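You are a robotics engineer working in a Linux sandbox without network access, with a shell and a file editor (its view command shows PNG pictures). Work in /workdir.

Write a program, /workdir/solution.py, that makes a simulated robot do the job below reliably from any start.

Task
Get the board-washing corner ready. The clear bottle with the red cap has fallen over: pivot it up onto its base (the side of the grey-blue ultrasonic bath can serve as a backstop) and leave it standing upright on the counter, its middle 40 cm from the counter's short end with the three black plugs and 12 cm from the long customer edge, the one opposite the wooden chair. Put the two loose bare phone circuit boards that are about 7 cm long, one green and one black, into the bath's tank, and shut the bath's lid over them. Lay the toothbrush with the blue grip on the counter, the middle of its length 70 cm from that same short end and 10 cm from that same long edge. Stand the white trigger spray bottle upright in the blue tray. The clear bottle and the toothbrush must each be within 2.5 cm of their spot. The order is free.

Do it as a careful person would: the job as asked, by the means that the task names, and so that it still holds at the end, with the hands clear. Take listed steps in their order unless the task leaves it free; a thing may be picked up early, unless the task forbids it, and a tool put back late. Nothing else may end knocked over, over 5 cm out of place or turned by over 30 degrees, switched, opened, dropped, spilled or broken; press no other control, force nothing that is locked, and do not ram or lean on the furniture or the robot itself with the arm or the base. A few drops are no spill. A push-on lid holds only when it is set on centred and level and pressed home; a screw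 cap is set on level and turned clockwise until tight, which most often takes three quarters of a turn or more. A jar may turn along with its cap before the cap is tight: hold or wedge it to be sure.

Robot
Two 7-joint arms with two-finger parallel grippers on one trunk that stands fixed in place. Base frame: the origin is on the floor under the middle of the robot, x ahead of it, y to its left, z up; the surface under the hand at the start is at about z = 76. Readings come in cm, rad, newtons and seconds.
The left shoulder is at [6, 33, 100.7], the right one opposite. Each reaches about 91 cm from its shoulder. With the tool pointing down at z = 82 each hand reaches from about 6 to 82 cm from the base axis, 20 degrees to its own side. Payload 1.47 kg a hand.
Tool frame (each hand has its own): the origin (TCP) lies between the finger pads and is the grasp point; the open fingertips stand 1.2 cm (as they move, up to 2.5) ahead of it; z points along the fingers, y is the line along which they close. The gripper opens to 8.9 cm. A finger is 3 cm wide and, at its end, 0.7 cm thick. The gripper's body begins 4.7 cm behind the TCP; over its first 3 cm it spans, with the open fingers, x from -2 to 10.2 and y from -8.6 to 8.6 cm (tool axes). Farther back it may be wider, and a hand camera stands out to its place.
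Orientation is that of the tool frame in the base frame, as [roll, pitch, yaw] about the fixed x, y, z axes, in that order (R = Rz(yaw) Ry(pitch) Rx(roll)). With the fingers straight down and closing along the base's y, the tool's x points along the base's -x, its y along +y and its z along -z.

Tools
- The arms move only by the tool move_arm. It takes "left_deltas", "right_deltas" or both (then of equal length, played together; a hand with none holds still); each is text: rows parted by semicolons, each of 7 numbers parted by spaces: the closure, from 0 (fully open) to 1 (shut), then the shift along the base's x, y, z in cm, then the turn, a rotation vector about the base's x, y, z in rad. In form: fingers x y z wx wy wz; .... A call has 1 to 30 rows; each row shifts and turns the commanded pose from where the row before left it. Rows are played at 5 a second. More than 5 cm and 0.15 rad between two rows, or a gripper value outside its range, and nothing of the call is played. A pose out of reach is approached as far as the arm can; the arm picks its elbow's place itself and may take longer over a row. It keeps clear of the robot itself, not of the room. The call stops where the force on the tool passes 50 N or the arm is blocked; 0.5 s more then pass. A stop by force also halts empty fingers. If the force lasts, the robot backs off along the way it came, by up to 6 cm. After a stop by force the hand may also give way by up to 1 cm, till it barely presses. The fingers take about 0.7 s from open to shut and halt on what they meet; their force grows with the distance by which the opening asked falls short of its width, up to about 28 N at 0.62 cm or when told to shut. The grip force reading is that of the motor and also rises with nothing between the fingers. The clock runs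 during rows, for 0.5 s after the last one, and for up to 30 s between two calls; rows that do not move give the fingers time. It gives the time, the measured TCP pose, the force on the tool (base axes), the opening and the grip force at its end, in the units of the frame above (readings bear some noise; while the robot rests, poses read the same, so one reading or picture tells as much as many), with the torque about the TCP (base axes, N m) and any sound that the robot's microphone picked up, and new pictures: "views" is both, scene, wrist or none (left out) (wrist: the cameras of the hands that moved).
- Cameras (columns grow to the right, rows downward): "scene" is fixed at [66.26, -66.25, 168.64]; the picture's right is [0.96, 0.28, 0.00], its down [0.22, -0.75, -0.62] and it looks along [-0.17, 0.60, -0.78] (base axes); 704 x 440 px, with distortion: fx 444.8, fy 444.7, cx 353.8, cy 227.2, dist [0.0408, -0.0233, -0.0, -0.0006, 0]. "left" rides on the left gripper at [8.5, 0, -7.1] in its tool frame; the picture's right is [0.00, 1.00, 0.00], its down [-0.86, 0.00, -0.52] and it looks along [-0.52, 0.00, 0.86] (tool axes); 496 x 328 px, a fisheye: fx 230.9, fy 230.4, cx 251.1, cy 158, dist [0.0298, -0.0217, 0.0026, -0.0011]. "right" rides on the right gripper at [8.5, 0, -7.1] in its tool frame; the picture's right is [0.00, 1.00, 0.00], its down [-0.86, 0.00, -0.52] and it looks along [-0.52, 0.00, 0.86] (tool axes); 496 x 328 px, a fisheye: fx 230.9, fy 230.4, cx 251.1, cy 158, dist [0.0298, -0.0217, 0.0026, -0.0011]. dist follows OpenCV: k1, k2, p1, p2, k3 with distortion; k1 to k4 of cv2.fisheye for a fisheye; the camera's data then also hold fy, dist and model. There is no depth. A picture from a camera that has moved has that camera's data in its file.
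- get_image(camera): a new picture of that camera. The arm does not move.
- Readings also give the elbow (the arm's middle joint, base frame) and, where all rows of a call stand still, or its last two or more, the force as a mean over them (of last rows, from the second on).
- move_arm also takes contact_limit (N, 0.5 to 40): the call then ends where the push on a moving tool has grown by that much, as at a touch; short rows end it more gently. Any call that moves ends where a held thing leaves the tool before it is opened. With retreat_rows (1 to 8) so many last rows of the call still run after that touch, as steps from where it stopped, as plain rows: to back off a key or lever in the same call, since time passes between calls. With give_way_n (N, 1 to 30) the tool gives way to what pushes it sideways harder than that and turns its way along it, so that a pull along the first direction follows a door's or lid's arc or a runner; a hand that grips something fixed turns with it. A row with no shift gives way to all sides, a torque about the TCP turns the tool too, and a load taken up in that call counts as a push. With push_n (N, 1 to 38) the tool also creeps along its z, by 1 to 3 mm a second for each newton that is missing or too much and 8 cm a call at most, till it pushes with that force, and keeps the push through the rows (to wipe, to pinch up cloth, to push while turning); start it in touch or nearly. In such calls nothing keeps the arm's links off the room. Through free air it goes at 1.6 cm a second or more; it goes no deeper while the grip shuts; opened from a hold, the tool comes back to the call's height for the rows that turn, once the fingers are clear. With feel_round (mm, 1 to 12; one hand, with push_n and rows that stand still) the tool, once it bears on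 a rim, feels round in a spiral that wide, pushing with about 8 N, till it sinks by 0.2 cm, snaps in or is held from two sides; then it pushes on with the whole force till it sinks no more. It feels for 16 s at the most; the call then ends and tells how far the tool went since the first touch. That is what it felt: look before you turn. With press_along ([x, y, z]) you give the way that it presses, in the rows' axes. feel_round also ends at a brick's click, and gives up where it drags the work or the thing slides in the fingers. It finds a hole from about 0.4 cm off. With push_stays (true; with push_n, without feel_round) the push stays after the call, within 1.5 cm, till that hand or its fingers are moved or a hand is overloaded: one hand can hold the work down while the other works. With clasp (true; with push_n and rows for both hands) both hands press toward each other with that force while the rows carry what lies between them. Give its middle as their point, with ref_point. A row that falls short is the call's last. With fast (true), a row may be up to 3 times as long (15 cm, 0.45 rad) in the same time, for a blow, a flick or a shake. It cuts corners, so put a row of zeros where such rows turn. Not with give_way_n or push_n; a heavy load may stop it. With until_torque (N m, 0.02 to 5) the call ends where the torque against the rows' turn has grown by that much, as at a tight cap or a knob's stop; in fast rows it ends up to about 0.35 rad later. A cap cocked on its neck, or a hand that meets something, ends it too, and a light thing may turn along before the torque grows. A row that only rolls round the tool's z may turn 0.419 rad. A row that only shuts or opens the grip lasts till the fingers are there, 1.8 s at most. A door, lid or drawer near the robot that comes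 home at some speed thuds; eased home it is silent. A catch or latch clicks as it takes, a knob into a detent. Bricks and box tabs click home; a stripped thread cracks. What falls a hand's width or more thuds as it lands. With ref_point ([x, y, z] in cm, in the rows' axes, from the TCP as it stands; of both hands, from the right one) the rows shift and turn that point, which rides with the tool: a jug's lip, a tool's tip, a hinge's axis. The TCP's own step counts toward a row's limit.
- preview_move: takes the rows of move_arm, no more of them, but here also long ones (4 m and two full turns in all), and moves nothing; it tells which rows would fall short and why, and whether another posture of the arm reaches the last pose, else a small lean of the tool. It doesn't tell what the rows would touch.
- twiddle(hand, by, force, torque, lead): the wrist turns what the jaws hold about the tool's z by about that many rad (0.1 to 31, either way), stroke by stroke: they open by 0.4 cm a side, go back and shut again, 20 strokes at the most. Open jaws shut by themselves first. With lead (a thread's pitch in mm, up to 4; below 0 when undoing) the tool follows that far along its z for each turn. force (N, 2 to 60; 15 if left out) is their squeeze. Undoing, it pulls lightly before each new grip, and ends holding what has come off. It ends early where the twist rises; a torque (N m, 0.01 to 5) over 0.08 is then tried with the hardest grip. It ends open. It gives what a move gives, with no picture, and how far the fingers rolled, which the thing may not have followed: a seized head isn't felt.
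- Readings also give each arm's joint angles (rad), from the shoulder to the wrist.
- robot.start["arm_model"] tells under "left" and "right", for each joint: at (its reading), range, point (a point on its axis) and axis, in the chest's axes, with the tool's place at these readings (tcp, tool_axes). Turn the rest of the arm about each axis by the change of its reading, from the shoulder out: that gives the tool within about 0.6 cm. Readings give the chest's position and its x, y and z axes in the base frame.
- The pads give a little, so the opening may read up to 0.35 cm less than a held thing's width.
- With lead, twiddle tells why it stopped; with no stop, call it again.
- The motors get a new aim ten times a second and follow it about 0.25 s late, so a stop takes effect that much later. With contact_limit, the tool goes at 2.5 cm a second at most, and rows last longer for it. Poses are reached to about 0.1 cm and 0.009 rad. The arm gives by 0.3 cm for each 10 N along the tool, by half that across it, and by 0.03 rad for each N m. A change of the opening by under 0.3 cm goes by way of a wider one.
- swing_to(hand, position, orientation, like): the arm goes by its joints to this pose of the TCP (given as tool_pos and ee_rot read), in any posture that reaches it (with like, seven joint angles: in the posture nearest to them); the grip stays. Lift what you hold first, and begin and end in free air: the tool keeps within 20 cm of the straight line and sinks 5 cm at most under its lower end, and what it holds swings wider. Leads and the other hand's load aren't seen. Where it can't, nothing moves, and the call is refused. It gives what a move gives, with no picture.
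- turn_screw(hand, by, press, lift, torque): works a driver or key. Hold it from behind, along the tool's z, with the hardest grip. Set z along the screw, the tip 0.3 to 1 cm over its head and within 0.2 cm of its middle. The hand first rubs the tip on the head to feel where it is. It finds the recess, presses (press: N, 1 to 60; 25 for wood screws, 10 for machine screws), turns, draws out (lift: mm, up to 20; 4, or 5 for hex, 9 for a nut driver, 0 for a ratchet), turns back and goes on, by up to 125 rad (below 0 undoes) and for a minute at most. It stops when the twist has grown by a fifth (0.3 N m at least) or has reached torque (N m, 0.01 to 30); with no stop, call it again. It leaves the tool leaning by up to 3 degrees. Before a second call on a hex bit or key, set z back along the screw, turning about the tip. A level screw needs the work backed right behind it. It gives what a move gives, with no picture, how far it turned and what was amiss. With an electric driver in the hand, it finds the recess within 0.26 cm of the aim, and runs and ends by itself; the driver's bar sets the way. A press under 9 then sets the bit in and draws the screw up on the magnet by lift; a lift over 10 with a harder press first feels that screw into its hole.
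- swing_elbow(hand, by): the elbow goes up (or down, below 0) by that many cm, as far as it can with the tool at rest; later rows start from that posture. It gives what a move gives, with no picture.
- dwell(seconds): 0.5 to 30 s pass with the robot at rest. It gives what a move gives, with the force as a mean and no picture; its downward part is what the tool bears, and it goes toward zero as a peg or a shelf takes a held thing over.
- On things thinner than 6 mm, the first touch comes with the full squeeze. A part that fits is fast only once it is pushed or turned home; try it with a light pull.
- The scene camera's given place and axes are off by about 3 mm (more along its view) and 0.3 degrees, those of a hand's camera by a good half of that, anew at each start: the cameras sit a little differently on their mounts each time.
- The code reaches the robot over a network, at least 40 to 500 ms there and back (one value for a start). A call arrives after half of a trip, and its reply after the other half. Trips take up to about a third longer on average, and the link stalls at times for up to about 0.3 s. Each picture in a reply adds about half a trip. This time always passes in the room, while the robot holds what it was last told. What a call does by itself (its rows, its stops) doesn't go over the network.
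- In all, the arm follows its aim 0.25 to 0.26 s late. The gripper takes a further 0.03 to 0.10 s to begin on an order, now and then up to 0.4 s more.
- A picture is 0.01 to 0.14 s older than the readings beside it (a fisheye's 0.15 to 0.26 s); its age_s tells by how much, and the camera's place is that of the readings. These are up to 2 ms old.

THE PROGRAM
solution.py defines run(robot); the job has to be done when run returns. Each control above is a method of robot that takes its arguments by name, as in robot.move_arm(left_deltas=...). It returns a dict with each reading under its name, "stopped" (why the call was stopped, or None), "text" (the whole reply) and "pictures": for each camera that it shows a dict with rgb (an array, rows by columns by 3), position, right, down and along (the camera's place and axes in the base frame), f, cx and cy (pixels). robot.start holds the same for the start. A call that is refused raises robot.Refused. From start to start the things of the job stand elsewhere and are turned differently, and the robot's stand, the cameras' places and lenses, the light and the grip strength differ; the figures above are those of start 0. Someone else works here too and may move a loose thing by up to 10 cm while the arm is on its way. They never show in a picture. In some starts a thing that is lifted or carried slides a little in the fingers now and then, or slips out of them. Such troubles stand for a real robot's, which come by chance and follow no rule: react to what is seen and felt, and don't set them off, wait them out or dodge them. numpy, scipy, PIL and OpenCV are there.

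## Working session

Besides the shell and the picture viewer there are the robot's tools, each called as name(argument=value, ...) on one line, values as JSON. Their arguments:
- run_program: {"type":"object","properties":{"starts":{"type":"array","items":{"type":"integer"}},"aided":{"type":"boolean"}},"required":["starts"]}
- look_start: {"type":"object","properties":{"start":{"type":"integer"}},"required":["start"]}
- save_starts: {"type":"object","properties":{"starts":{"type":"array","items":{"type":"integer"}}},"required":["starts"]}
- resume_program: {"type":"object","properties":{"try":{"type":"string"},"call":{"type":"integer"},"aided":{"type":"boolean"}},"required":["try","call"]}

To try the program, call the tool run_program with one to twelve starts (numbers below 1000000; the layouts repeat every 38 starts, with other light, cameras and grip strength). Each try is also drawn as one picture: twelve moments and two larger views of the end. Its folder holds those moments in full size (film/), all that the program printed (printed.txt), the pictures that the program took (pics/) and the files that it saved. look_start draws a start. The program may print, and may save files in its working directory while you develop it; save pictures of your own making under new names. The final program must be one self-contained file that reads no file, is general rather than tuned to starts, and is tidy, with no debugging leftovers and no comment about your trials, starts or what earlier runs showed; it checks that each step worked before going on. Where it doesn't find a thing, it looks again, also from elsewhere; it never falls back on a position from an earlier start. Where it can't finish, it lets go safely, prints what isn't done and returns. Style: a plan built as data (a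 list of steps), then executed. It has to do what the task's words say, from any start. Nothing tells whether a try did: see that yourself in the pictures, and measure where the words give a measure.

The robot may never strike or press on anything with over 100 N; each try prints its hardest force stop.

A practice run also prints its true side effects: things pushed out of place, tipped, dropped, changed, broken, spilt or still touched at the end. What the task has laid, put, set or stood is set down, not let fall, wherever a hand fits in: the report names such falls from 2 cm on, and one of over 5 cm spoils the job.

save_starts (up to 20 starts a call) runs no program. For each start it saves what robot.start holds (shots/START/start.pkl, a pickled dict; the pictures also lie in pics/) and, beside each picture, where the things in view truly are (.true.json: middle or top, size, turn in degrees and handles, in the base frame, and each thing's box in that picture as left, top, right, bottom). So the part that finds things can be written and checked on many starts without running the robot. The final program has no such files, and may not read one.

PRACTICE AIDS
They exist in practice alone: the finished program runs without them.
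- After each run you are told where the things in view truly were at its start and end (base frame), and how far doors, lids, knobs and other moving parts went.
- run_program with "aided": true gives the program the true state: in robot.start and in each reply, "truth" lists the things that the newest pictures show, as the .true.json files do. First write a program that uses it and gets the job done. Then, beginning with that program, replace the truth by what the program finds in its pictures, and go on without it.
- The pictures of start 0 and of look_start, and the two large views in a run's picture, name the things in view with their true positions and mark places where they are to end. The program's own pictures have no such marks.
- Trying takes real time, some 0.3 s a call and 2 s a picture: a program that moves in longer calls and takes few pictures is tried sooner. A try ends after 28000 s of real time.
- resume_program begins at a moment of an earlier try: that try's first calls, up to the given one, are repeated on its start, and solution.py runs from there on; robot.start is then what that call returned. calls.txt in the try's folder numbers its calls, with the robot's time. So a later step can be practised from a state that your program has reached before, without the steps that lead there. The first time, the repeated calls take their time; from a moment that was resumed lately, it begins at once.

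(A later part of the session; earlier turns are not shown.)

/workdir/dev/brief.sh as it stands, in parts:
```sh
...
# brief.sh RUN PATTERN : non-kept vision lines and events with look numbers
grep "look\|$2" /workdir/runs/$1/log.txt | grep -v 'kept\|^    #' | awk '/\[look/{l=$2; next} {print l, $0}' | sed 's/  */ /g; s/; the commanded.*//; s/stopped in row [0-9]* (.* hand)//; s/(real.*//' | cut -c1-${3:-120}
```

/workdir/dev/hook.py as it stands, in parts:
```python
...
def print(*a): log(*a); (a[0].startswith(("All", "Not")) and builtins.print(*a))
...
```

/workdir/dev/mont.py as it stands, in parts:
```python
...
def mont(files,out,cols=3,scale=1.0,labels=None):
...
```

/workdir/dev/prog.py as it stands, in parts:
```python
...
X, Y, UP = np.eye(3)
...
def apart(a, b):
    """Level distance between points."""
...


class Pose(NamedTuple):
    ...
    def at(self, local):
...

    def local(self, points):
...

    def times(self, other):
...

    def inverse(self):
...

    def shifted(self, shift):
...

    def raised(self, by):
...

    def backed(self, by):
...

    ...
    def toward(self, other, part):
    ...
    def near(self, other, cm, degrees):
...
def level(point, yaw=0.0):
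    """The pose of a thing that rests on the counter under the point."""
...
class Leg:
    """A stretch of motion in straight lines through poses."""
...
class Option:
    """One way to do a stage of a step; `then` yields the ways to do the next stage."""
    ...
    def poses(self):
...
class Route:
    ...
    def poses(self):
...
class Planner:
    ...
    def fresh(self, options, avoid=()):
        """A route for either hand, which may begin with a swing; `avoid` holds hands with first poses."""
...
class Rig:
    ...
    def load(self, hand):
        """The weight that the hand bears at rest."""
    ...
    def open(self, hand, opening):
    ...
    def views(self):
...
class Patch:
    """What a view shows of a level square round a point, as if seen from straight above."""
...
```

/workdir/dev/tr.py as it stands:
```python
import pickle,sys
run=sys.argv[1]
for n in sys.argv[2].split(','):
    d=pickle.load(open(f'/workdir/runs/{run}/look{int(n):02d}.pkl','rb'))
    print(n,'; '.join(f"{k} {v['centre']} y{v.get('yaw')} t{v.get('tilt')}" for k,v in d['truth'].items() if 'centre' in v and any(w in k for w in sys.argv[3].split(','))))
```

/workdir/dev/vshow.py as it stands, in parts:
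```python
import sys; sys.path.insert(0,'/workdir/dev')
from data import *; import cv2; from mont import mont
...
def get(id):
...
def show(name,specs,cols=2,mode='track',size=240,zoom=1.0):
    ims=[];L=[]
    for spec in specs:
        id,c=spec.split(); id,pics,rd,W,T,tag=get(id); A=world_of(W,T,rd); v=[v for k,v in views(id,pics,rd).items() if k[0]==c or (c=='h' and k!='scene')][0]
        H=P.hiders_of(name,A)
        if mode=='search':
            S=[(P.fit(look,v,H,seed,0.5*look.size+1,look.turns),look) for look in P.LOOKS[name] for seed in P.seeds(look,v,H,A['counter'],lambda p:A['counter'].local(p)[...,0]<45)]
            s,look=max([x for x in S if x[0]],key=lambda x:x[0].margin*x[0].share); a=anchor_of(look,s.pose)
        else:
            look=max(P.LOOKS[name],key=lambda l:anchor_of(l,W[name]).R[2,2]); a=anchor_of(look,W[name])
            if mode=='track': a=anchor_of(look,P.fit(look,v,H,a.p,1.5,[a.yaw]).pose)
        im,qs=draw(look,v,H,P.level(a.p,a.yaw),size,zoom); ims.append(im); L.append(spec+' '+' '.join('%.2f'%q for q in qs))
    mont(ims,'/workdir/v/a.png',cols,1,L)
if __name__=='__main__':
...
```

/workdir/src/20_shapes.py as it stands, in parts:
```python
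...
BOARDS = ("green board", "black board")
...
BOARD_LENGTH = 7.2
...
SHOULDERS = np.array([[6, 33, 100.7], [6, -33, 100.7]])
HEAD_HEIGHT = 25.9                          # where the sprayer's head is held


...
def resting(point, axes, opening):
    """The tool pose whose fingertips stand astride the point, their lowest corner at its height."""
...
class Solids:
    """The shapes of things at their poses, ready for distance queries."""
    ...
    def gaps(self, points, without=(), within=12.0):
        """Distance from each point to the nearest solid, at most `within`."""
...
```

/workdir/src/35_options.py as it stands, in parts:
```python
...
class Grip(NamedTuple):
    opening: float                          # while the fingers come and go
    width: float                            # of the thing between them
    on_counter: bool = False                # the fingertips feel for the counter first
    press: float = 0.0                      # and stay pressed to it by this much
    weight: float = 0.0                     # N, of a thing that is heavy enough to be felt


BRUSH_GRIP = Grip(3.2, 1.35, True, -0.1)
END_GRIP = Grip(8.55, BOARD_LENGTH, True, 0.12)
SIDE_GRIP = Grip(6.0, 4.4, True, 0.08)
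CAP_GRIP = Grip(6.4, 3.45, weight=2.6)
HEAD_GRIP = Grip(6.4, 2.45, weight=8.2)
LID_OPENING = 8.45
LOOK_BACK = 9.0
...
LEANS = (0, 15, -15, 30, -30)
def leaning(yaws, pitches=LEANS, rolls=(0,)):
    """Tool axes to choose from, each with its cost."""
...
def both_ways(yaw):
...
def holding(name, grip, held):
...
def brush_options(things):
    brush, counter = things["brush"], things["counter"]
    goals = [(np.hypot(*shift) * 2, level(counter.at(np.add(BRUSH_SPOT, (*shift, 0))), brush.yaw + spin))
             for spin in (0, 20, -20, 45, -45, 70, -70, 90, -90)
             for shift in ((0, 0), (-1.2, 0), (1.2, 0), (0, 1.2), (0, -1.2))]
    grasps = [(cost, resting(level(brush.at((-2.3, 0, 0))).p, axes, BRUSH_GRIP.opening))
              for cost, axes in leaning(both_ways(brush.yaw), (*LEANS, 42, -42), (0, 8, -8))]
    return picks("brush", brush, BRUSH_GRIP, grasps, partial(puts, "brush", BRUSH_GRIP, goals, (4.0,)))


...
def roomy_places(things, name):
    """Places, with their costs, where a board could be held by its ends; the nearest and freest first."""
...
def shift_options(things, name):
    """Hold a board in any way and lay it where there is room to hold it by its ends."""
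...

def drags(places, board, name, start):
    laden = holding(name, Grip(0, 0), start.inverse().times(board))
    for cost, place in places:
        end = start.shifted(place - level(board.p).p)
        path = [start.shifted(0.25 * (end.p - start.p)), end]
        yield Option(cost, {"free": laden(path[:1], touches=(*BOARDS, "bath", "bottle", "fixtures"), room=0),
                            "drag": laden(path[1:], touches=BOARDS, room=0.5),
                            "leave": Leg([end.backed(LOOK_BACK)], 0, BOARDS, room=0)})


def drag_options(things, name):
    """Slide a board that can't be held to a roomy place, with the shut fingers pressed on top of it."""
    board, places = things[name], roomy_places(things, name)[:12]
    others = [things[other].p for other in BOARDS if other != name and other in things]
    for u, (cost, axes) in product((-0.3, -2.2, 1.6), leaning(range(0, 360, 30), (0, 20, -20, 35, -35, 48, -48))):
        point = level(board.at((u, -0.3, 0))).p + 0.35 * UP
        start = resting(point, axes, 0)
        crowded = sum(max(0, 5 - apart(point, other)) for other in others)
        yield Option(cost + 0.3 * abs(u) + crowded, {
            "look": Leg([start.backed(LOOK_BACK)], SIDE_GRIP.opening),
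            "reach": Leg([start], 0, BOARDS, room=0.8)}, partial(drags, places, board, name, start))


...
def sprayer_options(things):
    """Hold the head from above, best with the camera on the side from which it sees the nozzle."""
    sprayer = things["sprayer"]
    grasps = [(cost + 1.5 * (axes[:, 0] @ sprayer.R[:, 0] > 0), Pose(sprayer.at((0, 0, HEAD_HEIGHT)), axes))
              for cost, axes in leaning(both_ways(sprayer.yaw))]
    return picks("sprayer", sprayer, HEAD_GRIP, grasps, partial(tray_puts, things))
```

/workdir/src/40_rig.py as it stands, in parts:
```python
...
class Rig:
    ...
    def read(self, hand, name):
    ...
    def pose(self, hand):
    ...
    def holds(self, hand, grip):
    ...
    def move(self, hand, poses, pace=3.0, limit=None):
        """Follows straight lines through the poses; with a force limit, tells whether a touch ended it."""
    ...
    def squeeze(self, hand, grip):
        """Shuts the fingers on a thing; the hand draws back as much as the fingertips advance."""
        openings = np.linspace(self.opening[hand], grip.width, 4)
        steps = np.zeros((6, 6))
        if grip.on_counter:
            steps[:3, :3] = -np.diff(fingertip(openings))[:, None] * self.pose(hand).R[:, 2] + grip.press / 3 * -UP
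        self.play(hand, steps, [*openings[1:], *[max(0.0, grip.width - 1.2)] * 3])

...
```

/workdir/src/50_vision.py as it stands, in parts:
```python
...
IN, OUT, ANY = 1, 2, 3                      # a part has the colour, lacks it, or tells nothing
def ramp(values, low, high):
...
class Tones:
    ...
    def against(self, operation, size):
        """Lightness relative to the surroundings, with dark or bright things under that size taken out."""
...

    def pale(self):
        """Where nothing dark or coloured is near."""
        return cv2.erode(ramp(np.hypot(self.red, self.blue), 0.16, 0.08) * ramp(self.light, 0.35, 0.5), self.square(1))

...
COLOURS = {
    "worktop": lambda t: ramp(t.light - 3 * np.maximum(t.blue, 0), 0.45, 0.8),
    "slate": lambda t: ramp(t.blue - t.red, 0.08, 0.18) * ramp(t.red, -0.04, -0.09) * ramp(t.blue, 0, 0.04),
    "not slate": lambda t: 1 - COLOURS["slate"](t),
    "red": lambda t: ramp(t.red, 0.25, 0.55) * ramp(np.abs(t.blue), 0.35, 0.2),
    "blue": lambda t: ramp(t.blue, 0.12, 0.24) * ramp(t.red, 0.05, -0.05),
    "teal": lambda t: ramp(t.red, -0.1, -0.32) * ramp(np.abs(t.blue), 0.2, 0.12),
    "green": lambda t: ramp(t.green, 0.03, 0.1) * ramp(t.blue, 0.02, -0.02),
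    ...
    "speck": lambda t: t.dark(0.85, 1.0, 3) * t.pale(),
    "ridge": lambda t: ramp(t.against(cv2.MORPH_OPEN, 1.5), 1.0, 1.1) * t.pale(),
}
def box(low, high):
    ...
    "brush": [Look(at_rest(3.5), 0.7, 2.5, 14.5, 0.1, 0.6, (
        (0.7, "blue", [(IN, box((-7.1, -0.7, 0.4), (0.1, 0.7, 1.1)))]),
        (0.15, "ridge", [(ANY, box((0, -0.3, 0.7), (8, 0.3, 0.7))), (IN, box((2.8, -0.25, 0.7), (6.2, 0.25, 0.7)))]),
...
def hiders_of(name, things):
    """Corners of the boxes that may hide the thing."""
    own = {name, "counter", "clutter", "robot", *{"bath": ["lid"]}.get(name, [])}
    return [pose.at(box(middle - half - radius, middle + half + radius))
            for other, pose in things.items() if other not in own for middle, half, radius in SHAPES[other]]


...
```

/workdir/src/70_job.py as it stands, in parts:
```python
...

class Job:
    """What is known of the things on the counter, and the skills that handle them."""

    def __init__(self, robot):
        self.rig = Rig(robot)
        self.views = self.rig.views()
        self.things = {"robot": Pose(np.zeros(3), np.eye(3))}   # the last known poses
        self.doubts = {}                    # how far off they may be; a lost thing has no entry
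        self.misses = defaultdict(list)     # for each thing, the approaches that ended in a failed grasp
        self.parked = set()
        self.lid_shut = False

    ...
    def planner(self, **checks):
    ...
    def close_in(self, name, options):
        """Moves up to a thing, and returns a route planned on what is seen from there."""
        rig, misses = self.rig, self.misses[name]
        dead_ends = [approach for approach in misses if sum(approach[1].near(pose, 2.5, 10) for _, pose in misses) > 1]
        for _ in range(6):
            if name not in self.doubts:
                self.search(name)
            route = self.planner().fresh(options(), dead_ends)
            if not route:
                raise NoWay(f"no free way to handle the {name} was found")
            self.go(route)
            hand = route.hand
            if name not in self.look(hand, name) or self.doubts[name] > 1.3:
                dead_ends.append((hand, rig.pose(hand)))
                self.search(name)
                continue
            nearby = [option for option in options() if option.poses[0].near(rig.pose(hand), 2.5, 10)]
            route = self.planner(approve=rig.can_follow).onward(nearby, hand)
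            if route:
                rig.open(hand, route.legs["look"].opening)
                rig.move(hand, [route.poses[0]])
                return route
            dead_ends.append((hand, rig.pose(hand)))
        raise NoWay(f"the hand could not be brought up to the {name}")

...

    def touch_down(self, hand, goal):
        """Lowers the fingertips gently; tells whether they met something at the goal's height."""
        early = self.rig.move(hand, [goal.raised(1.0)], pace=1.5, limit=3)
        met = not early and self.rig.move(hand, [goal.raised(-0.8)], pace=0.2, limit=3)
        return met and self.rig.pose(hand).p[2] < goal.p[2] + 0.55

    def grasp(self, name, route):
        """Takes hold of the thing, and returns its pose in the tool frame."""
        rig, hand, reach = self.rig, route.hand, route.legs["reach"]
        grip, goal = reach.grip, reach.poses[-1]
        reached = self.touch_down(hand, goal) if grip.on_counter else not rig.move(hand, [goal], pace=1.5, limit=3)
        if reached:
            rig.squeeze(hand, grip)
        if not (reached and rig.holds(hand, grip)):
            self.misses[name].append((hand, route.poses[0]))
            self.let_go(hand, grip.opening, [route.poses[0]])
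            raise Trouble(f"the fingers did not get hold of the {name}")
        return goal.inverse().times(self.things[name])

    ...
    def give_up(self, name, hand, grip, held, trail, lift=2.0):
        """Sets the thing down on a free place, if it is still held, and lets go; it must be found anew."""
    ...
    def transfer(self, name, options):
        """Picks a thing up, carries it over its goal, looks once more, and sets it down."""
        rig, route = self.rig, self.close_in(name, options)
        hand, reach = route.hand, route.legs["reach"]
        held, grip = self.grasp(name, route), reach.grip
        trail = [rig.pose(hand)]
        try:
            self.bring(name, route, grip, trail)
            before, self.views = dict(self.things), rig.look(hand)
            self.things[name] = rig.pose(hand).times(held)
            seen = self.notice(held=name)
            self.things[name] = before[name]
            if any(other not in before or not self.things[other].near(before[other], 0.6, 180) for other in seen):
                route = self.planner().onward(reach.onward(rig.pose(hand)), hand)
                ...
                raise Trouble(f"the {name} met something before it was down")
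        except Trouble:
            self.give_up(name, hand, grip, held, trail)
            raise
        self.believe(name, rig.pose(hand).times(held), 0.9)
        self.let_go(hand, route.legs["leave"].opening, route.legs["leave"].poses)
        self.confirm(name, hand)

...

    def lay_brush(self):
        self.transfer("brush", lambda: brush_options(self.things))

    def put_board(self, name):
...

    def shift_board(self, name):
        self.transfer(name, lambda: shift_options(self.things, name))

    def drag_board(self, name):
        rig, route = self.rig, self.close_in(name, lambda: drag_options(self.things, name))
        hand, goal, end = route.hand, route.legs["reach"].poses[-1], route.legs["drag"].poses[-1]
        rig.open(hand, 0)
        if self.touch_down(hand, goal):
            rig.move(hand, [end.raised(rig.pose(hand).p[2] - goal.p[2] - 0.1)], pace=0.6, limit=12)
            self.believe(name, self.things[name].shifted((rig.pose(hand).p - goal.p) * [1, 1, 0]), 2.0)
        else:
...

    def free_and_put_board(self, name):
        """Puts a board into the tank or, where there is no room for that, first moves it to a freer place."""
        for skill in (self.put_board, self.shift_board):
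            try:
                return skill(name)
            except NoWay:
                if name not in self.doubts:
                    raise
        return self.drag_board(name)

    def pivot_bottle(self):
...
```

```bash
cd /workdir; export OMP_NUM_THREADS=1; cat > dev/flatb.py <<'E'
import sys; sys.path.insert(0,'/workdir/dev')
from vshow import *
name=sys.argv[1].replace('_',' '); ims=[];L=[]
for spec in sys.argv[2].split(','):
    id,c=spec.split(); id,pics,rd,W,T,tag=get(id)
    v=[v for k,v in views(id,pics,rd).items() if k[0]==c or (c=='h' and k!='scene')][0]
    p=P.Patch(v,P.level(W[name].p).p+P.UP*1.2,12,0.07,[])
    t=p.tones; g=t.light*3/(1+np.exp(t.red)+np.exp(t.blue)); rgb=(np.dstack([g*np.exp(t.blue),g,g*np.exp(t.red)])*220).clip(0,255).astype(np.uint8)
    ims.append(rgb[::-1].copy()); L.append(spec)
    if len(sys.argv)>4:
        a=W[name].local; ticks=np.arange(-p.half,p.half+1)*p.pitch; pl=p.middle+ticks[:,None]*P.X+ticks[:,None,None]*P.Y
        u,w,_=np.moveaxis(W[name].local(pl),-1,0); m=(u>-6.5)&(u<-1)&(abs(w)<.4)
        out='%s grip red %.2f blue %.2f light %.2f'%(spec,*[np.median(x[m]) for x in (t.red,t.blue,t.light)])
        if 'tray' in W:
            x,y,_=np.moveaxis(W['tray'].local(pl),-1,0); m=(abs(x)<7)&(abs(y)<4)&(abs(w)>1.5)
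            if m.any(): out+=' | tray red %.2f blue %.2f light %.2f'%tuple(np.median(x[m]) for x in (t.red,t.blue,t.light))
        print(out)
mont(ims,'/workdir/v/a.png',int(sys.argv[3]),1,L)
E
python3 dev/flatb.py brush "015_77/26 h,015_90/52 h,015_98/39 h,015_108/48 h,015_81/31 h,015_87/35 h,015_84/26 h,015_94/24 h,015_102/23 h,015_105/29 h,015_77/26 s,015_84/05 s" 4 1; for x in 77:26 90:52 98:39 108:48 81:31 87:35 84:26 94:24 102:23 105:29; do python3 dev/tr.py 015_start${x%:*} ${x#*:} brush,tray; done
```

```text
015_77/26 h grip red -0.22 blue 0.42 light 0.47 | tray red -0.34 blue 0.29 light 0.56
015_90/52 h grip red -0.25 blue 0.43 light 0.40 | tray red -0.34 blue 0.29 light 0.51
015_98/39 h grip red -0.26 blue 0.44 light 0.45 | tray red -0.35 blue 0.29 light 0.50
015_108/48 h grip red -0.22 blue 0.42 light 0.48 | tray red -0.35 blue 0.30 light 0.52
015_81/31 h grip red -0.23 blue 0.44 light 0.45 | tray red -0.35 blue 0.29 light 0.55
015_87/35 h grip red -0.20 blue 0.40 light 0.51 | tray red -0.36 blue 0.29 light 0.55
015_84/26 h grip red -0.27 blue 0.46 light 0.48 | tray red -0.41 blue 0.31 light 0.41
015_94/24 h grip red -0.29 blue 0.46 light 0.49 | tray red -0.42 blue 0.31 light 0.44
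015_102/23 h grip red -0.27 blue 0.47 light 0.48 | tray red -0.32 blue 0.28 light 0.37
015_105/29 h grip red -0.26 blue 0.45 light 0.51 | tray red -0.35 blue 0.28 light 0.53
015_77/26 s grip red -0.24 blue 0.41 light 0.39 | tray red -0.38 blue 0.30 light 0.53
015_84/05 s grip red -0.15 blue 0.33 light 0.52
26 board brush [59.4, -21.8, 78.1] y82.0 t16; blue parts tray [62.0, -17.0, 76.8] y90.0 t0
52 board brush [57.4, -17.2, 78.0] y70.0 t12; blue parts tray [57.2, -13.7, 76.8] y69.0 t0
39 board brush [61.0, -21.7, 78.0] y83.0 t6; blue parts tray [60.8, -25.3, 76.8] y-100.0 t0
48 board brush [36.4, -59.7, 78.1] y78.0 t12; blue parts tray [38.9, -55.9, 76.8] y45.0 t0
31 board brush [57.5, -16.4, 78.4] y83.0 t23; blue parts tray [55.7, -8.6, 76.8] y-73.0 t0
35 board brush [56.6, -4.9, 76.8] y80.0 t11; blue parts tray [50.2, -3.7, 76.8] y79.0 t0
26 board brush [63.5, -15.5, 77.4] y77.0 t4; blue parts tray [51.7, -20.9, 76.8] y-81.0 t0
24 board brush [73.8, -14.9, 77.3] y78.0 t6; blue parts tray [62.0, -12.0, 76.8] y90.0 t0
23 board brush [67.5, -15.0, 76.8] y81.0 t0; blue parts tray [51.1, -12.4, 76.8] y99.0 t0
29 board brush [74.2, -15.2, 77.3] y80.0 t15; blue parts tray [62.0, -12.0, 76.8] y90.0 t0
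```

View /workdir/v/a.png

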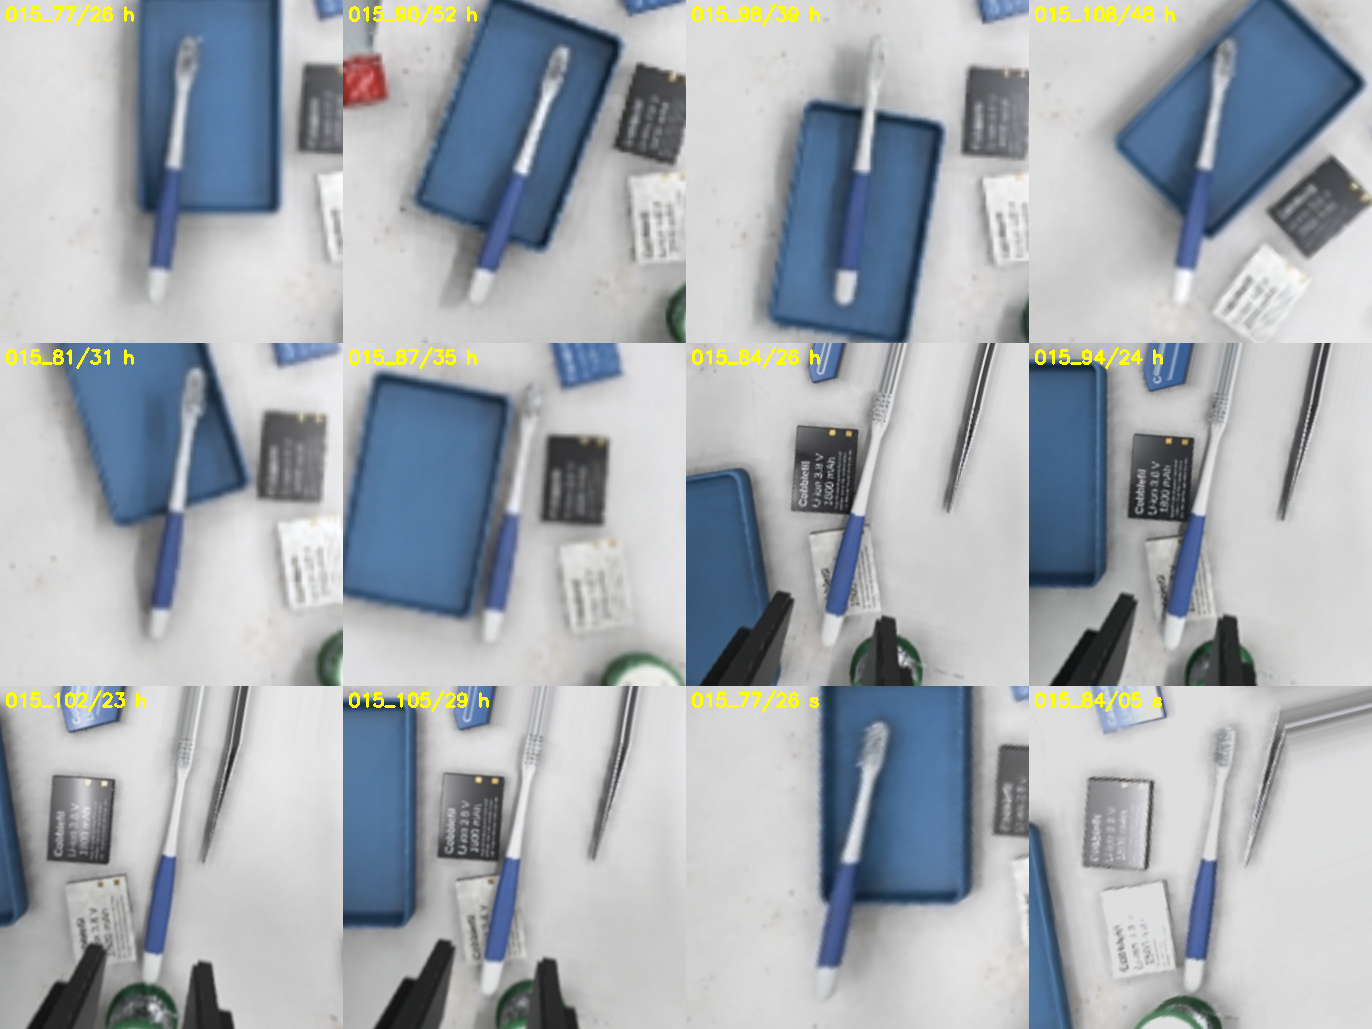

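```bash
cd /workdir; for n in 102 84 105; do echo "--- $n"; grep -A46 "INJECT brush" runs/015_start$n/log.txt | grep -v "preview\|track\|detect" | sed 's/q \[[^]]*\]//; s/; the commanded.*//; s/  */ /g' | cut -c1-150 | tail -n +2 | head -$([ $n = 102 ] && echo 36 || echo 22); done; python3 - <<'E'
import json
for t in json.load(open('/workdir/shots/0/pics/000_scene.true.json'))['things']:
    if 'centre' in t and 55<t['centre'][0]<90 and -45<t['centre'][1]<10: print(t['name'],t['centre'],t['size'],t['yaw'])
E
```

```text
--- 102
 #166 mo r t376 [66.88, -17.33, 79.9] F [0.5, 0.2, 0.4] w 0.0 lim stopped in row 3 (right hand): the held thing left the tool
 #167 mo r t378 [66.85, -17.36, 79.78] F [-0.18, 0.15, 0.12] w 0.0 lim 
 #168 mo r t379 [66.85, -17.36, 79.78] F [-0.2, -0.07, 0.14] w 3.22 lim 
 #169 mo r t381 [66.88, -17.33, 84.86] F [0.2, 0.2, -0.5] w 3.22 lim 
lay the toothbrush on its spot: the right arm stopped in row 3 (right hand): the held thing left the tool
== lay the toothbrush on its spot (real 633 s)
 #170 mo r t382 [66.87, -17.32, 84.73] F [0.14, -0.03, -0.06] w 8.87 lim 
 #171 mo r t386 [53.82, -15.12, 114.01] F [0.0, -0.6, -0.4] w 8.87 lim 
 #172 mo r t387 [53.82, -15.1, 113.98] F [0.17, -0.05, 0.06] w 8.87 lim 
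 [look 22]
 #173 mo r t391 [53.82, -15.1, 113.98] F [0.0, 0.02, -0.18] w 3.25 lim 
 #174 mo r t394 [67.06, -17.21, 87.46] F [-0.4, 0.1, 0.7] w 3.25 lim 
 #175 mo r t396 [67.05, -17.23, 87.51] F [0.03, 0.05, 0.2] w 3.25 lim 
 [look 23]
 #177 mo r t398 [66.89, -17.51, 87.41] F [-0.2, 0.4, -0.4] w 3.25 lim 
 #178 mo r t402 [66.9, -17.53, 79.42] F [0.7, -0.3, 0.6] w 3.25 lim 3 
 #179 mo r t404 [66.93, -17.51, 79.0] F [0.3, -0.1, -0.2] w 3.25 lim 3 TOUCH 
 #180 mo r t406 [66.89, -17.49, 79.23] F [-0.21, 0.18, 1.49] w 1.28 lim 
 #181 mo r t408 [66.98, -17.61, 80.42] F [0.5, 0.8, -0.1] w 0.0 lim stopped in row 3 (right hand): the held thing left the tool
 #182 mo r t410 [66.92, -17.61, 80.34] F [0.15, 0.07, 0.17] w 0.0 lim 
 #183 mo r t411 [66.92, -17.61, 80.34] F [0.06, -0.06, 0.13] w 3.2 lim 
 #184 mo r t413 [66.96, -17.58, 85.31] F [-0.8, -0.4, 0.3] w 3.2 lim 
lay the toothbrush on its spot: the right arm stopped in row 3 (right hand): the held thing left the tool
== lay the toothbrush on its spot (real 676 s)
 #185 mo r t415 [66.95, -17.59, 85.29] F [0.24, -0.03, 0.2] w 8.9 lim 
 #186 mo r t418 [53.91, -15.38, 114.11] F [0.0, -0.9, 0.3] w 8.9 lim 
 #187 mo r t419 [53.93, -15.38, 114.07] F [-0.05, -0.27, 0.27] w 8.9 lim 
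 [look 24]
 #188 mo r t423 [53.92, -15.38, 114.08] F [0.1, -0.06, -0.06] w 3.19 lim 
--- 84
 #179 mo r t401 [67.08, -17.46, 82.39] F [0.4, 0.4, 0.5] w 1.5 lim 
 #180 mo r t403 [55.54, -18.67, 82.56] F [-0.3, 0.1, 1.2] w 1.96 lim 
 #181 mo r t404 [55.58, -18.65, 82.58] F [-0.1, -0.05, 0.1] w 0.0 lim 
 #182 mo r t406 [55.57, -18.65, 82.57] F [0.03, 0.12, 0.12] w 0.0 lim 
 #183 mo r t408 [55.57, -18.65, 82.57] F [-0.05, -0.25, 0.08] w 3.17 lim 
 #184 mo r t409 [55.48, -18.79, 87.46] F [-0.8, 0.7, -0.4] w 3.17 lim 
lay the toothbrush on its spot: the right arm injected: the held thing left the tool
== lay the toothbrush on its spot (real 669 s)
 #185 mo r t411 [55.47, -18.81, 87.57] F [-0.14, 0.0, 0.15] w 8.89 lim 
 #186 mo r t414 [50.72, -16.38, 113.9] F [0.1, -0.2, -0.6] w 8.89 lim 
 #187 mo r t415 [50.72, -16.4, 113.86] F [0.11, 0.01, 0.19] w 8.89 lim 
 [look 25]
 #188 mo r t418 [50.72, -16.4, 113.87] F [-0.01, 0.02, 0.02] w 3.18 lim 
 #189 mo r t422 [63.1, -17.58, 87.41] F [-1.1, -0.2, 0.6] w 3.18 lim 
 #190 mo r t422 [63.1, -17.59, 87.4] F [-0.14, 0.17, -0.37] w 3.18 lim 
 [look 26]
 #192 mo r t424 [62.96, -17.93, 87.43] F [-0.7, 0.4, 0.7] w 3.18 lim 
 #193 mo r t428 [62.9, -17.87, 79.54] F [-0.8, 1.1, -0.1] w 3.18 lim 3 
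 #194 mo r t430 [63.06, -17.95, 79.03] F [0.5, -0.2, 0.1] w 3.18 lim 3 TOUCH 
 #195 mo r t432 [62.88, -17.87, 87.39] F [0.0, 0.4, -0.1] w 3.18 lim 
lay the toothbrush on its spot: the fingers did not get hold of the brush
== lay the toothbrush on its spot (real 700 s)
--- 105
 #194 mo r t455 [77.13, -16.71, 82.67] F [0.6, -0.4, -0.6] w 1.45 lim 
 #195 mo r t456 [67.45, -17.84, 82.65] F [0.1, -0.1, 0.5] w 1.94 lim 
 #196 mo r t458 [67.5, -17.86, 82.63] F [0.06, 0.1, 0.04] w 0.0 lim 
 #197 mo r t460 [67.5, -17.86, 82.63] F [0.01, -0.11, -0.02] w 0.0 lim 
 #198 mo r t461 [67.5, -17.86, 82.63] F [0.11, 0.0, -0.02] w 3.21 lim 
 #199 mo r t463 [67.47, -17.81, 87.75] F [0.4, 0.5, 0.0] w 3.21 lim 
lay the toothbrush on its spot: the right arm injected: the held thing left the tool
== lay the toothbrush on its spot (real 765 s)
 #200 mo r t464 [67.45, -17.8, 87.7] F [-0.34, -0.01, -0.19] w 8.88 lim 
 #201 mo r t468 [54.43, -16.23, 113.93] F [0.2, -0.2, 0.4] w 8.88 lim 
 #202 mo r t469 [54.43, -16.23, 113.92] F [0.14, -0.16, 0.16] w 8.88 lim 
 [look 28]
 #203 mo r t472 [54.43, -16.23, 113.92] F [-0.1, 0.08, 0.14] w 3.15 lim 
 #204 mo r t476 [73.82, -17.27, 87.45] F [0.0, 0.0, 0.6] w 3.15 lim 
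 #205 mo r t477 [73.82, -17.28, 87.48] F [0.2, 0.2, -0.03] w 3.15 lim 
 [look 29]
 #207 mo r t479 [73.62, -17.81, 87.46] F [-0.4, 0.8, 0.2] w 3.15 lim 
 #208 mo r t483 [73.61, -17.87, 79.46] F [-0.4, 0.4, 0.7] w 3.15 lim 3 
 #209 mo r t485 [73.65, -17.86, 79.02] F [0.3, -0.2, 1.9] w 3.15 lim 3 TOUCH 
 #210 mo r t487 [73.68, -17.78, 87.45] F [0.4, -0.4, -0.1] w 3.15 lim 
lay the toothbrush on its spot: the fingers did not get hold of the brush
== lay the toothbrush on its spot (real 803 s)
board brush [72.5, -15.0, 76.8] [19.0, 1.5, 1.7] 82.0
blue parts tray [57.0, -12.0, 76.8] [16.0, 10.0, 1.6] 90.0
black phone battery [66.0, -12.5, 76.3] [6.3, 4.5, 0.6] 86.0
blue phone battery [66.5, -2.5, 76.3] [6.3, 4.5, 0.6] 104.0Traceback (most recent call last):
  File "<stdin>", line 3, in <module>
KeyError: 'size'
```

```bash
cd /workdir; export OMP_NUM_THREADS=1; python3 - <<'E'
def sub(p,*pairs):
    s=open(p).read()
    for a,b in pairs:
        assert s.count(a)==1,(p,a,s.count(a))
        s=s.replace(a,b)
    open(p,'w').write(s)
sub('src/50_vision.py',
('''    "teal": lambda t:''','''    "violet": lambda t: COLOURS["blue"](t) * ramp(t.red + 0.85 * t.blue, -0.02, 0.04),
    "teal": lambda t:'''),
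('''    "ridge": lambda t: ramp(t.against(cv2.MORPH_OPEN, 1.5), 1.0, 1.1) * t.pale(),''',
 '''    "ridge": lambda t: np.maximum(t.bright(1.1, 1.0) * t.pale(), t.bright(1.5, 1.3)),'''),
('''    def pale(self):''','''    def bright(self, full, none):
        return ramp(self.against(cv2.MORPH_OPEN, 1.5), none, full)

    def pale(self):'''),
('''(0.7, "blue", [(IN, box((-7.1''','''(0.7, "violet", [(IN, box((-7.1'''),
('''*{"bath": ["lid"]}.get(name, [])}''','''*{"bath": ["lid"], "brush": ["tray"]}.get(name, [])}'''),
)
sub('src/20_shapes.py',
('''HEAD_HEIGHT = 25.9                          # where the sprayer's head is held
''','''COLLAR_HEIGHT, HEAD_HEIGHT = 23.0, 25.9      # where the sprayer can be held
'''))
sub('src/35_options.py',
('''    on_counter: bool = False                # the fingertips feel for the counter first
''','''    footing: float = 0.0                    # the fingertips first feel for the counter, or what lies this high on it,
'''),
('''BRUSH_GRIP = Grip(3.2, 1.35, True, -0.1)
END_GRIP = Grip(8.55, BOARD_LENGTH, True, 0.12)
SIDE_GRIP = Grip(6.0, 4.4, True, 0.08)''','''BRUSH_GRIP = Grip(3.2, 1.15, 1.2, -0.1)
END_GRIP = Grip(8.55, BOARD_LENGTH, 0.55, 0.12)
SIDE_GRIP = Grip(6.0, 4.4, 0.55, 0.08)'''),
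('''HEAD_GRIP = Grip(6.4, 2.45, weight=8.2)''','''HEAD_GRIP = Grip(6.4, 2.85, weight=8.2)'''),
('''    grasps = [(cost, resting(level(brush.at((-2.3, 0, 0))).p, axes, BRUSH_GRIP.opening))
              for cost, axes in leaning(both_ways(brush.yaw), (*LEANS, 42, -42), (0, 8, -8))]
''','''    grasps = [(cost + rank, resting(level(brush.at((u, 0, 0))).p, axes, BRUSH_GRIP.opening))
              for cost, axes in leaning(both_ways(brush.yaw), (*LEANS, 42, -42), (0, 8, -8))
              for rank, u in enumerate((-2.3, 1.2, -5.4, 4.3, -8.4))]
'''),
('''def drags(places, board, name, start):
    laden = holding(name, Grip(0, 0), start.inverse().times(board))
    for cost, place in places:
        end = start.shifted(place - level(board.p).p)
        path = [start.shifted(0.25 * (end.p - start.p)), end]
        yield Option(cost, {"free": laden(path[:1], touches=(*BOARDS, "bath", "bottle", "fixtures"), room=0),
                            "drag": laden(path[1:], touches=BOARDS, room=0.5),
                            "leave": Leg([end.backed(LOOK_BACK)], 0, BOARDS, room=0)})


def drag_options(things, name):
    """Slide a board that can't be held to a roomy place, with the shut fingers pressed on top of it."""
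    board, places = things[name], roomy_places(things, name)[:12]
    others = [things[other].p for other in BOARDS if other != name and other in things]
    for u, (cost, axes) in product((-0.3, -2.2, 1.6), leaning(range(0, 360, 30), (0, 20, -20, 35, -35, 48, -48))):
        point = level(board.at((u, -0.3, 0))).p + 0.35 * UP
        start = resting(point, axes, 0)
        crowded = sum(max(0, 5 - apart(point, other)) for other in others)
        yield Option(cost + 0.3 * abs(u) + crowded, {
            "look": Leg([start.backed(LOOK_BACK)], SIDE_GRIP.opening),
            "reach": Leg([start], 0, BOARDS, room=0.8)}, partial(drags, places, board, name, start))
''','''def drags(name, thing, places, presses, touches):
    """Slide a thing that can't be held to one of the places, with the shut fingers pressed on top of it."""
    def slides(start):
        laden = holding(name, Grip(0, 0), start.inverse().times(thing))
        for cost, place in places:
            end = start.shifted(place - level(thing.p).p)
            yield Option(cost, {
                "free": laden([start.toward(end, 0.25)], touches=(*touches, "bath", "bottle", "fixtures"), room=0),
                "drag": laden([end], touches=touches, room=0.5),
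                "leave": Leg([end.backed(LOOK_BACK)], 0, touches, room=0)})

    for cost, start in presses:
        yield Option(cost, {"look": Leg([start.backed(LOOK_BACK)], SIDE_GRIP.opening),
                            "reach": Leg([start], 0, (name, *set(touches) - {"tray"}), room=0.8)}, partial(slides, start))


def board_drags(things, name):
    board = things[name]
    others = [things[other].p for other in BOARDS if other != name and other in things]
    points = {u: level(board.at((u, -0.3, 0))).p + 0.35 * UP for u in (-0.3, -2.2, 1.6)}
    presses = [(cost + 0.3 * abs(u) + sum(max(0, 5 - apart(point, other)) for other in others), resting(point, axes, 0))
               for u, point in points.items() for cost, axes in leaning(range(0, 360, 30), (0, 20, -20, 35, -35, 48, -48))]
    return drags(name, board, roomy_places(things, name)[:12], presses, BOARDS)


def brush_drags(things):
    """Slide the brush lengthwise, so that one of its ends comes to lie free."""
    brush, solids = level(things["brush"].p, things["brush"].yaw), Solids(things)
    places = [(-solids.gaps(brush.at([(2 * u, 0, 1)]), ("brush", "counter", "clutter"))[0], brush.at((u, 0, 0)))
              for u in (-5, 5)]
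    presses = [(cost + 0.3 * abs(u + 3.5), resting(brush.at((u, 0, 1.45)), axes, 0))
               for u in (-3.5, -6, -1) for cost, axes in leaning(both_ways(brush.yaw))]
    return drags("brush", brush, places, presses, ("brush", "tray", "clutter"))
'''),
('''    """Hold the head from above, best with the camera on the side from which it sees the nozzle."""
    sprayer = things["sprayer"]
    grasps = [(cost + 1.5 * (axes[:, 0] @ sprayer.R[:, 0] > 0), Pose(sprayer.at((0, 0, HEAD_HEIGHT)), axes))
              for cost, axes in leaning(both_ways(sprayer.yaw))]
''','''    """Hold it from above, best down at the collar and with the camera on the side of the nozzle."""
    sprayer = things["sprayer"]
    grasps = [(cost + extra + 1.5 * (axes[:, 0] @ sprayer.R[:, 0] > 0), Pose(sprayer.at((0, 0, height)), axes))
              for extra, height, pitches in ((0, COLLAR_HEIGHT, (0,)), (4, HEAD_HEIGHT, LEANS))
              for cost, axes in leaning(both_ways(sprayer.yaw), pitches)]
'''),
)
sub('src/40_rig.py',("if grip.on_counter:","if grip.footing:"))
sub('src/70_job.py',
('''        rig, misses = self.rig, self.misses[name]
        dead_ends = [approach for approach in misses if sum(approach[1].near(pose, 2.5, 10) for _, pose in misses) > 1]
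''','''        rig, misses = self.rig, self.misses[name]
        starts = [(miss.hand, miss.poses[0]) for miss in misses]
        dead_ends = [(hand, start) for hand, start in starts if sum(start.near(pose, 2.5, 10) for _, pose in starts) > 1]

        def weighed():
            for option in options():
                option.cost += 5 * sum(apart(option.aim, miss.legs["reach"].poses[-1].p) < 1.5 for miss in misses)
                yield option

'''),
('''route = self.planner().fresh(options(), dead_ends)''','''route = self.planner().fresh(weighed(), dead_ends)'''),
('''nearby = [option for option in options() if''','''nearby = [option for option in weighed() if'''),
('''apart(option.aim, miss.legs["reach"].poses[-1].p)''','''apart(aim(option), aim(miss))'''),
('''    def touch_down(self, hand, goal):
        """Lowers the fingertips gently; tells whether they met something at the goal's height."""
        early = self.rig.move(hand, [goal.raised(1.0)], pace=1.5, limit=3)
        met = not early and self.rig.move(hand, [goal.raised(-0.8)], pace=0.2, limit=3)
        return met and self.rig.pose(hand).p[2] < goal.p[2] + 0.55
''','''    def touch_down(self, hand, goal, slack):
        """Lowers the fingertips gently; tells whether they met something within the slack of the goal's height."""
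        early = self.rig.move(hand, [goal.raised(slack + 0.45)], pace=1.5, limit=3)
        met = not early and self.rig.move(hand, [goal.raised(-0.8)], pace=0.2, limit=3)
        return met and self.rig.pose(hand).p[2] < goal.p[2] + slack
'''),
('''        reached = self.touch_down(hand, goal) if grip.on_counter else not rig.move(hand, [goal], pace=1.5, limit=3)
        if reached:
            rig.squeeze(hand, grip)
        if not (reached and rig.holds(hand, grip)):
            self.misses[name].append((hand, route.poses[0]))
''','''        reached = self.touch_down(hand, goal, grip.footing) if grip.footing else not rig.move(hand, [goal], 1.5, 3)
        if reached:
            rig.squeeze(hand, grip)
        if not (reached and rig.holds(hand, grip)):
            self.misses[name].append(route)
'''),
('''        except Trouble:
            self.give_up(name, hand, grip, held, trail)
            raise
''','''        except Trouble:
            if rig.pose(hand).near(trail[0], 3.5, 180):
                self.misses[name].append(route)
            self.give_up(name, hand, grip, held, trail)
            raise
'''),
('''    def lay_brush(self):
        self.transfer("brush", lambda: brush_options(self.things))
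''','''    def first_possible(self, name, *skills):
        """Uses the first of the skills that finds a way."""
        for skill in skills:
            try:
                return skill()
            except NoWay:
                if skill is skills[-1] or name not in self.doubts:
                    raise

    def lay_brush(self):
        self.first_possible("brush", lambda: self.transfer("brush", lambda: brush_options(self.things)),
                            lambda: self.drag("brush", lambda: brush_drags(self.things)))
'''),
('''    def shift_board(self, name):
        self.transfer(name, lambda: shift_options(self.things, name))

    def drag_board(self, name):
        rig, route = self.rig, self.close_in(name, lambda: drag_options(self.things, name))
''','''    def drag(self, name, options):
        rig, route = self.rig, self.close_in(name, options)
'''),
('''        if self.touch_down(hand, goal):
''','''        if self.touch_down(hand, goal, 0.55):
'''),
('''            self.misses[name].append((hand, route.poses[0]))
        rig.move''','''            self.misses[name].append(route)
        rig.move'''),
('''        for skill in (self.put_board, self.shift_board):
            try:
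                return skill(name)
            except NoWay:
                if name not in self.doubts:
                    raise
        return self.drag_board(name)
''','''        self.first_possible(name, lambda: self.put_board(name),
                            lambda: self.transfer(name, lambda: shift_options(self.things, name)),
                            lambda: self.drag(name, lambda: board_drags(self.things, name)))
'''),
('''# for each thing, the approaches that ended in a failed grasp''','''# for each thing, the routes that ended in a failed grasp'''),
('''class Job:
''','''def aim(way):
    """Where an option or a route meets its thing."""
    return way.legs["reach"].poses[-1].p


class Job:
'''),
)
E
python3 dev/build.py lib; cat dev/feas.py; python3 dev/veval.py brush 2
```

```text
import sys,time,pickle; sys.path.insert(0,'/workdir/dev')
import numpy as np, prog as P, world
from scipy.spatial.transform import Rotation
def setup(s):
    st=pickle.load(open(f'/workdir/shots/{s}/start.pkl','rb'))
    chest=P.Pose(np.array(st['chest position']),np.array(st['chest axes']).T)
    arms={h:P.Arm(st['arm_model'][h],chest) for h in P.HANDS}
    poses={h:P.Pose(np.array(st[h+'_tool_pos']),Rotation.from_euler('xyz',st[h+'_ee_rot']).as_matrix()) for h in P.HANDS}
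    joints={h:np.array(st[h+'_joint angles']) for h in P.HANDS}
    W=world.poses(P,world.start_truth(s)); W['robot']=P.Pose(np.zeros(3),np.eye(3)); W['fixtures']=W['clutter']=W['counter']; W['lid']=P.lid_pose(W['bath'],100)
    return arms,poses,joints,W
def tag(r,t0):
    if r is None: return '--(%.0f)'%(time.time()-t0)
    g=r.legs.get('reach',r.legs['look']).poses[-1]
    return '%s%02d c%.1f(%.0f)'%(r.hand[0].upper(),np.degrees(np.arccos(-g.R[2,2].clip(-1,1))),r.comfort.max(),time.time()-t0)
def seq(arms,poses,joints,W):
    out=[]
    def plan(label,opts):
        t0=time.time(); pl=P.Planner(arms,poses,joints,P.Solids(W)); r=pl.fresh(opts); out.append(label+':'+tag(r,t0)+('!' if r and pl.cramped else '')); return r
    def moved(n,r,leg='lower'):
        W[n]=r.legs[leg].poses[-1].times(r.legs['reach'].poses[-1].inverse().times(W[n]))
    left=[b for b in P.BOARDS if b in W]
    for b in list(left):
        r=plan(b[0],P.tank_options(W,b))
        if r: moved(b,r); left.remove(b)
    r=plan('pv',P.pivot_options(W))
    if r:
        moved('bottle',r,'pivot'); W['bottle']=P.level(W['bottle'].p)
        if left:
            r=plan('as',P.aside_options(W,left))
            if r: moved('bottle',r)
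    for b in left*2:
        if W[b].p[2]>78: continue
        r=plan(b[0],P.tank_options(W,b))
        if not r:
            r=plan('sh',P.shift_options(W,b))
            if r: moved(b,r); r=plan(b[0],P.tank_options(W,b))
        if r: moved(b,r)
    if any(W[b].p[2]<78 for b in left): out.append('BOARDFAIL')
    r=plan('sp',P.spot_options(W))
    if r: moved('bottle',r)
    r=plan('lid',P.lid_options(W)); W['lid']=P.lid_pose(W['bath'],0)
    if 'brush' in W:
        r=plan('br',P.brush_options(W))
        if r: moved('brush',r)
    if 'sprayer' in W and 'tray' in W: r=plan('spr',P.sprayer_options(W)); out.append('n%d'%len(r.legs['carry'].poses) if r else '')
    return ' '.join(out)
def one(s):
    a=setup(s); W=a[3]
    return f"{s} {W['counter'].p[:2]} "+seq(*a)
if __name__=='__main__':
    from multiprocessing import Pool
    for l in Pool(2).imap(one,[int(x) for x in sys.argv[1:]] or range(38)):
        if len(sys.argv)>1 or 'FAIL' in l or '!' in l or any(k+':--' in l for k in ('br','pv','as','sh','sp','lid','spr')): print(l,flush=True)
== brush 1337 time [0.59 0.09]
 doubt 0-0.6 n=1 q(2,10,50) [0.67 0.67 0.67] err(50,90,100) [0.2 0.2 0.2] yaw [0.12 0.12 0.12] bias [0.2  0.02]
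 doubt 0.6-1.1 n=165 q(2,10,50) [0.53 0.57 0.62] err(50,90,100) [0.36 0.8  2.06] yaw [0.5  1.75 8.  ] bias [ 0.12 -0.09]
 doubt 1.1-2 n=583 q(2,10,50) [0.46 0.52 0.62] err(50,90,100) [0.53 1.03 2.4 ] yaw [ 0.12  1.75 12.62] bias [-0.05 -0.01]
 doubt 2-3 n=160 q(2,10,50) [0.45 0.5  0.57] err(50,90,100) [0.4  1.33 1.88] yaw [0.12 0.75 8.  ] bias [0.07 0.02]
 false: 0.78 0.69 2.8 8.1 178 015_77/41 s; 0.78 0.69 2.8 8.1 178 015_77/39 s; 0.78 0.69 2.8 8.1 178 015_77/39 s; 0.78 0.69 2.8 8.1 177 015_77/41 s; 0.78 0.69 2.8 8.1 177 015_77/41 s; 0.64 1.0 1.4 2.3 -1 015_90/91 l; 0.64 1.0 1.4 2.3 -1 015_90/91 l; 0.64 1.0 1.4 2.3 -1 015_90/91 l;
 missed by search: 36 [('011_70/06', 'r', np.float64(1.2)), ('011_70/10', 'r', np.float64(1.2)), ('011_70/14', 'r', np.float64(1.3)), ('011_70/16', 'r', np.float64(1.1)), ('013_10/42', 'l', np.float64(1.7)), ('013_10/54', 'l', np.float64(1.7)), ('013_10/66', 'l', np.float64(1.7)), ('015_108/10', 'r', np.float64(1.2))]
 lowest: 0.46 1.0 1.2 015_79/00 r; 0.47 1.0 1.1 015_79/72 l; 0.48 1.0 1.1 011_46/00 r; 0.49 1.0 1.0 015_79/74 l; 0.51 1.0 0.9 015_90/135 r; 0.51 1.0 1.2 011_46/04 r;
```

```bash
cd /workdir; export OMP_NUM_THREADS=1; python3 dev/vshow.py brush track "015_79/00 r,011_46/00 r,015_84/24 h,015_84/26 h,015_77/26 h,015_98/39 h,015_79/72 l,015_77/41 s,011_70/06 r,015_108/48 h" 2 1.0 && python3 -c "
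import cv2; im=cv2.imread('v/a.png'); cv2.imwrite('v/a.png',cv2.resize(im,None,fx=.8,fy=.8,interpolation=cv2.INTER_AREA))"
```

```text
(no output)
```

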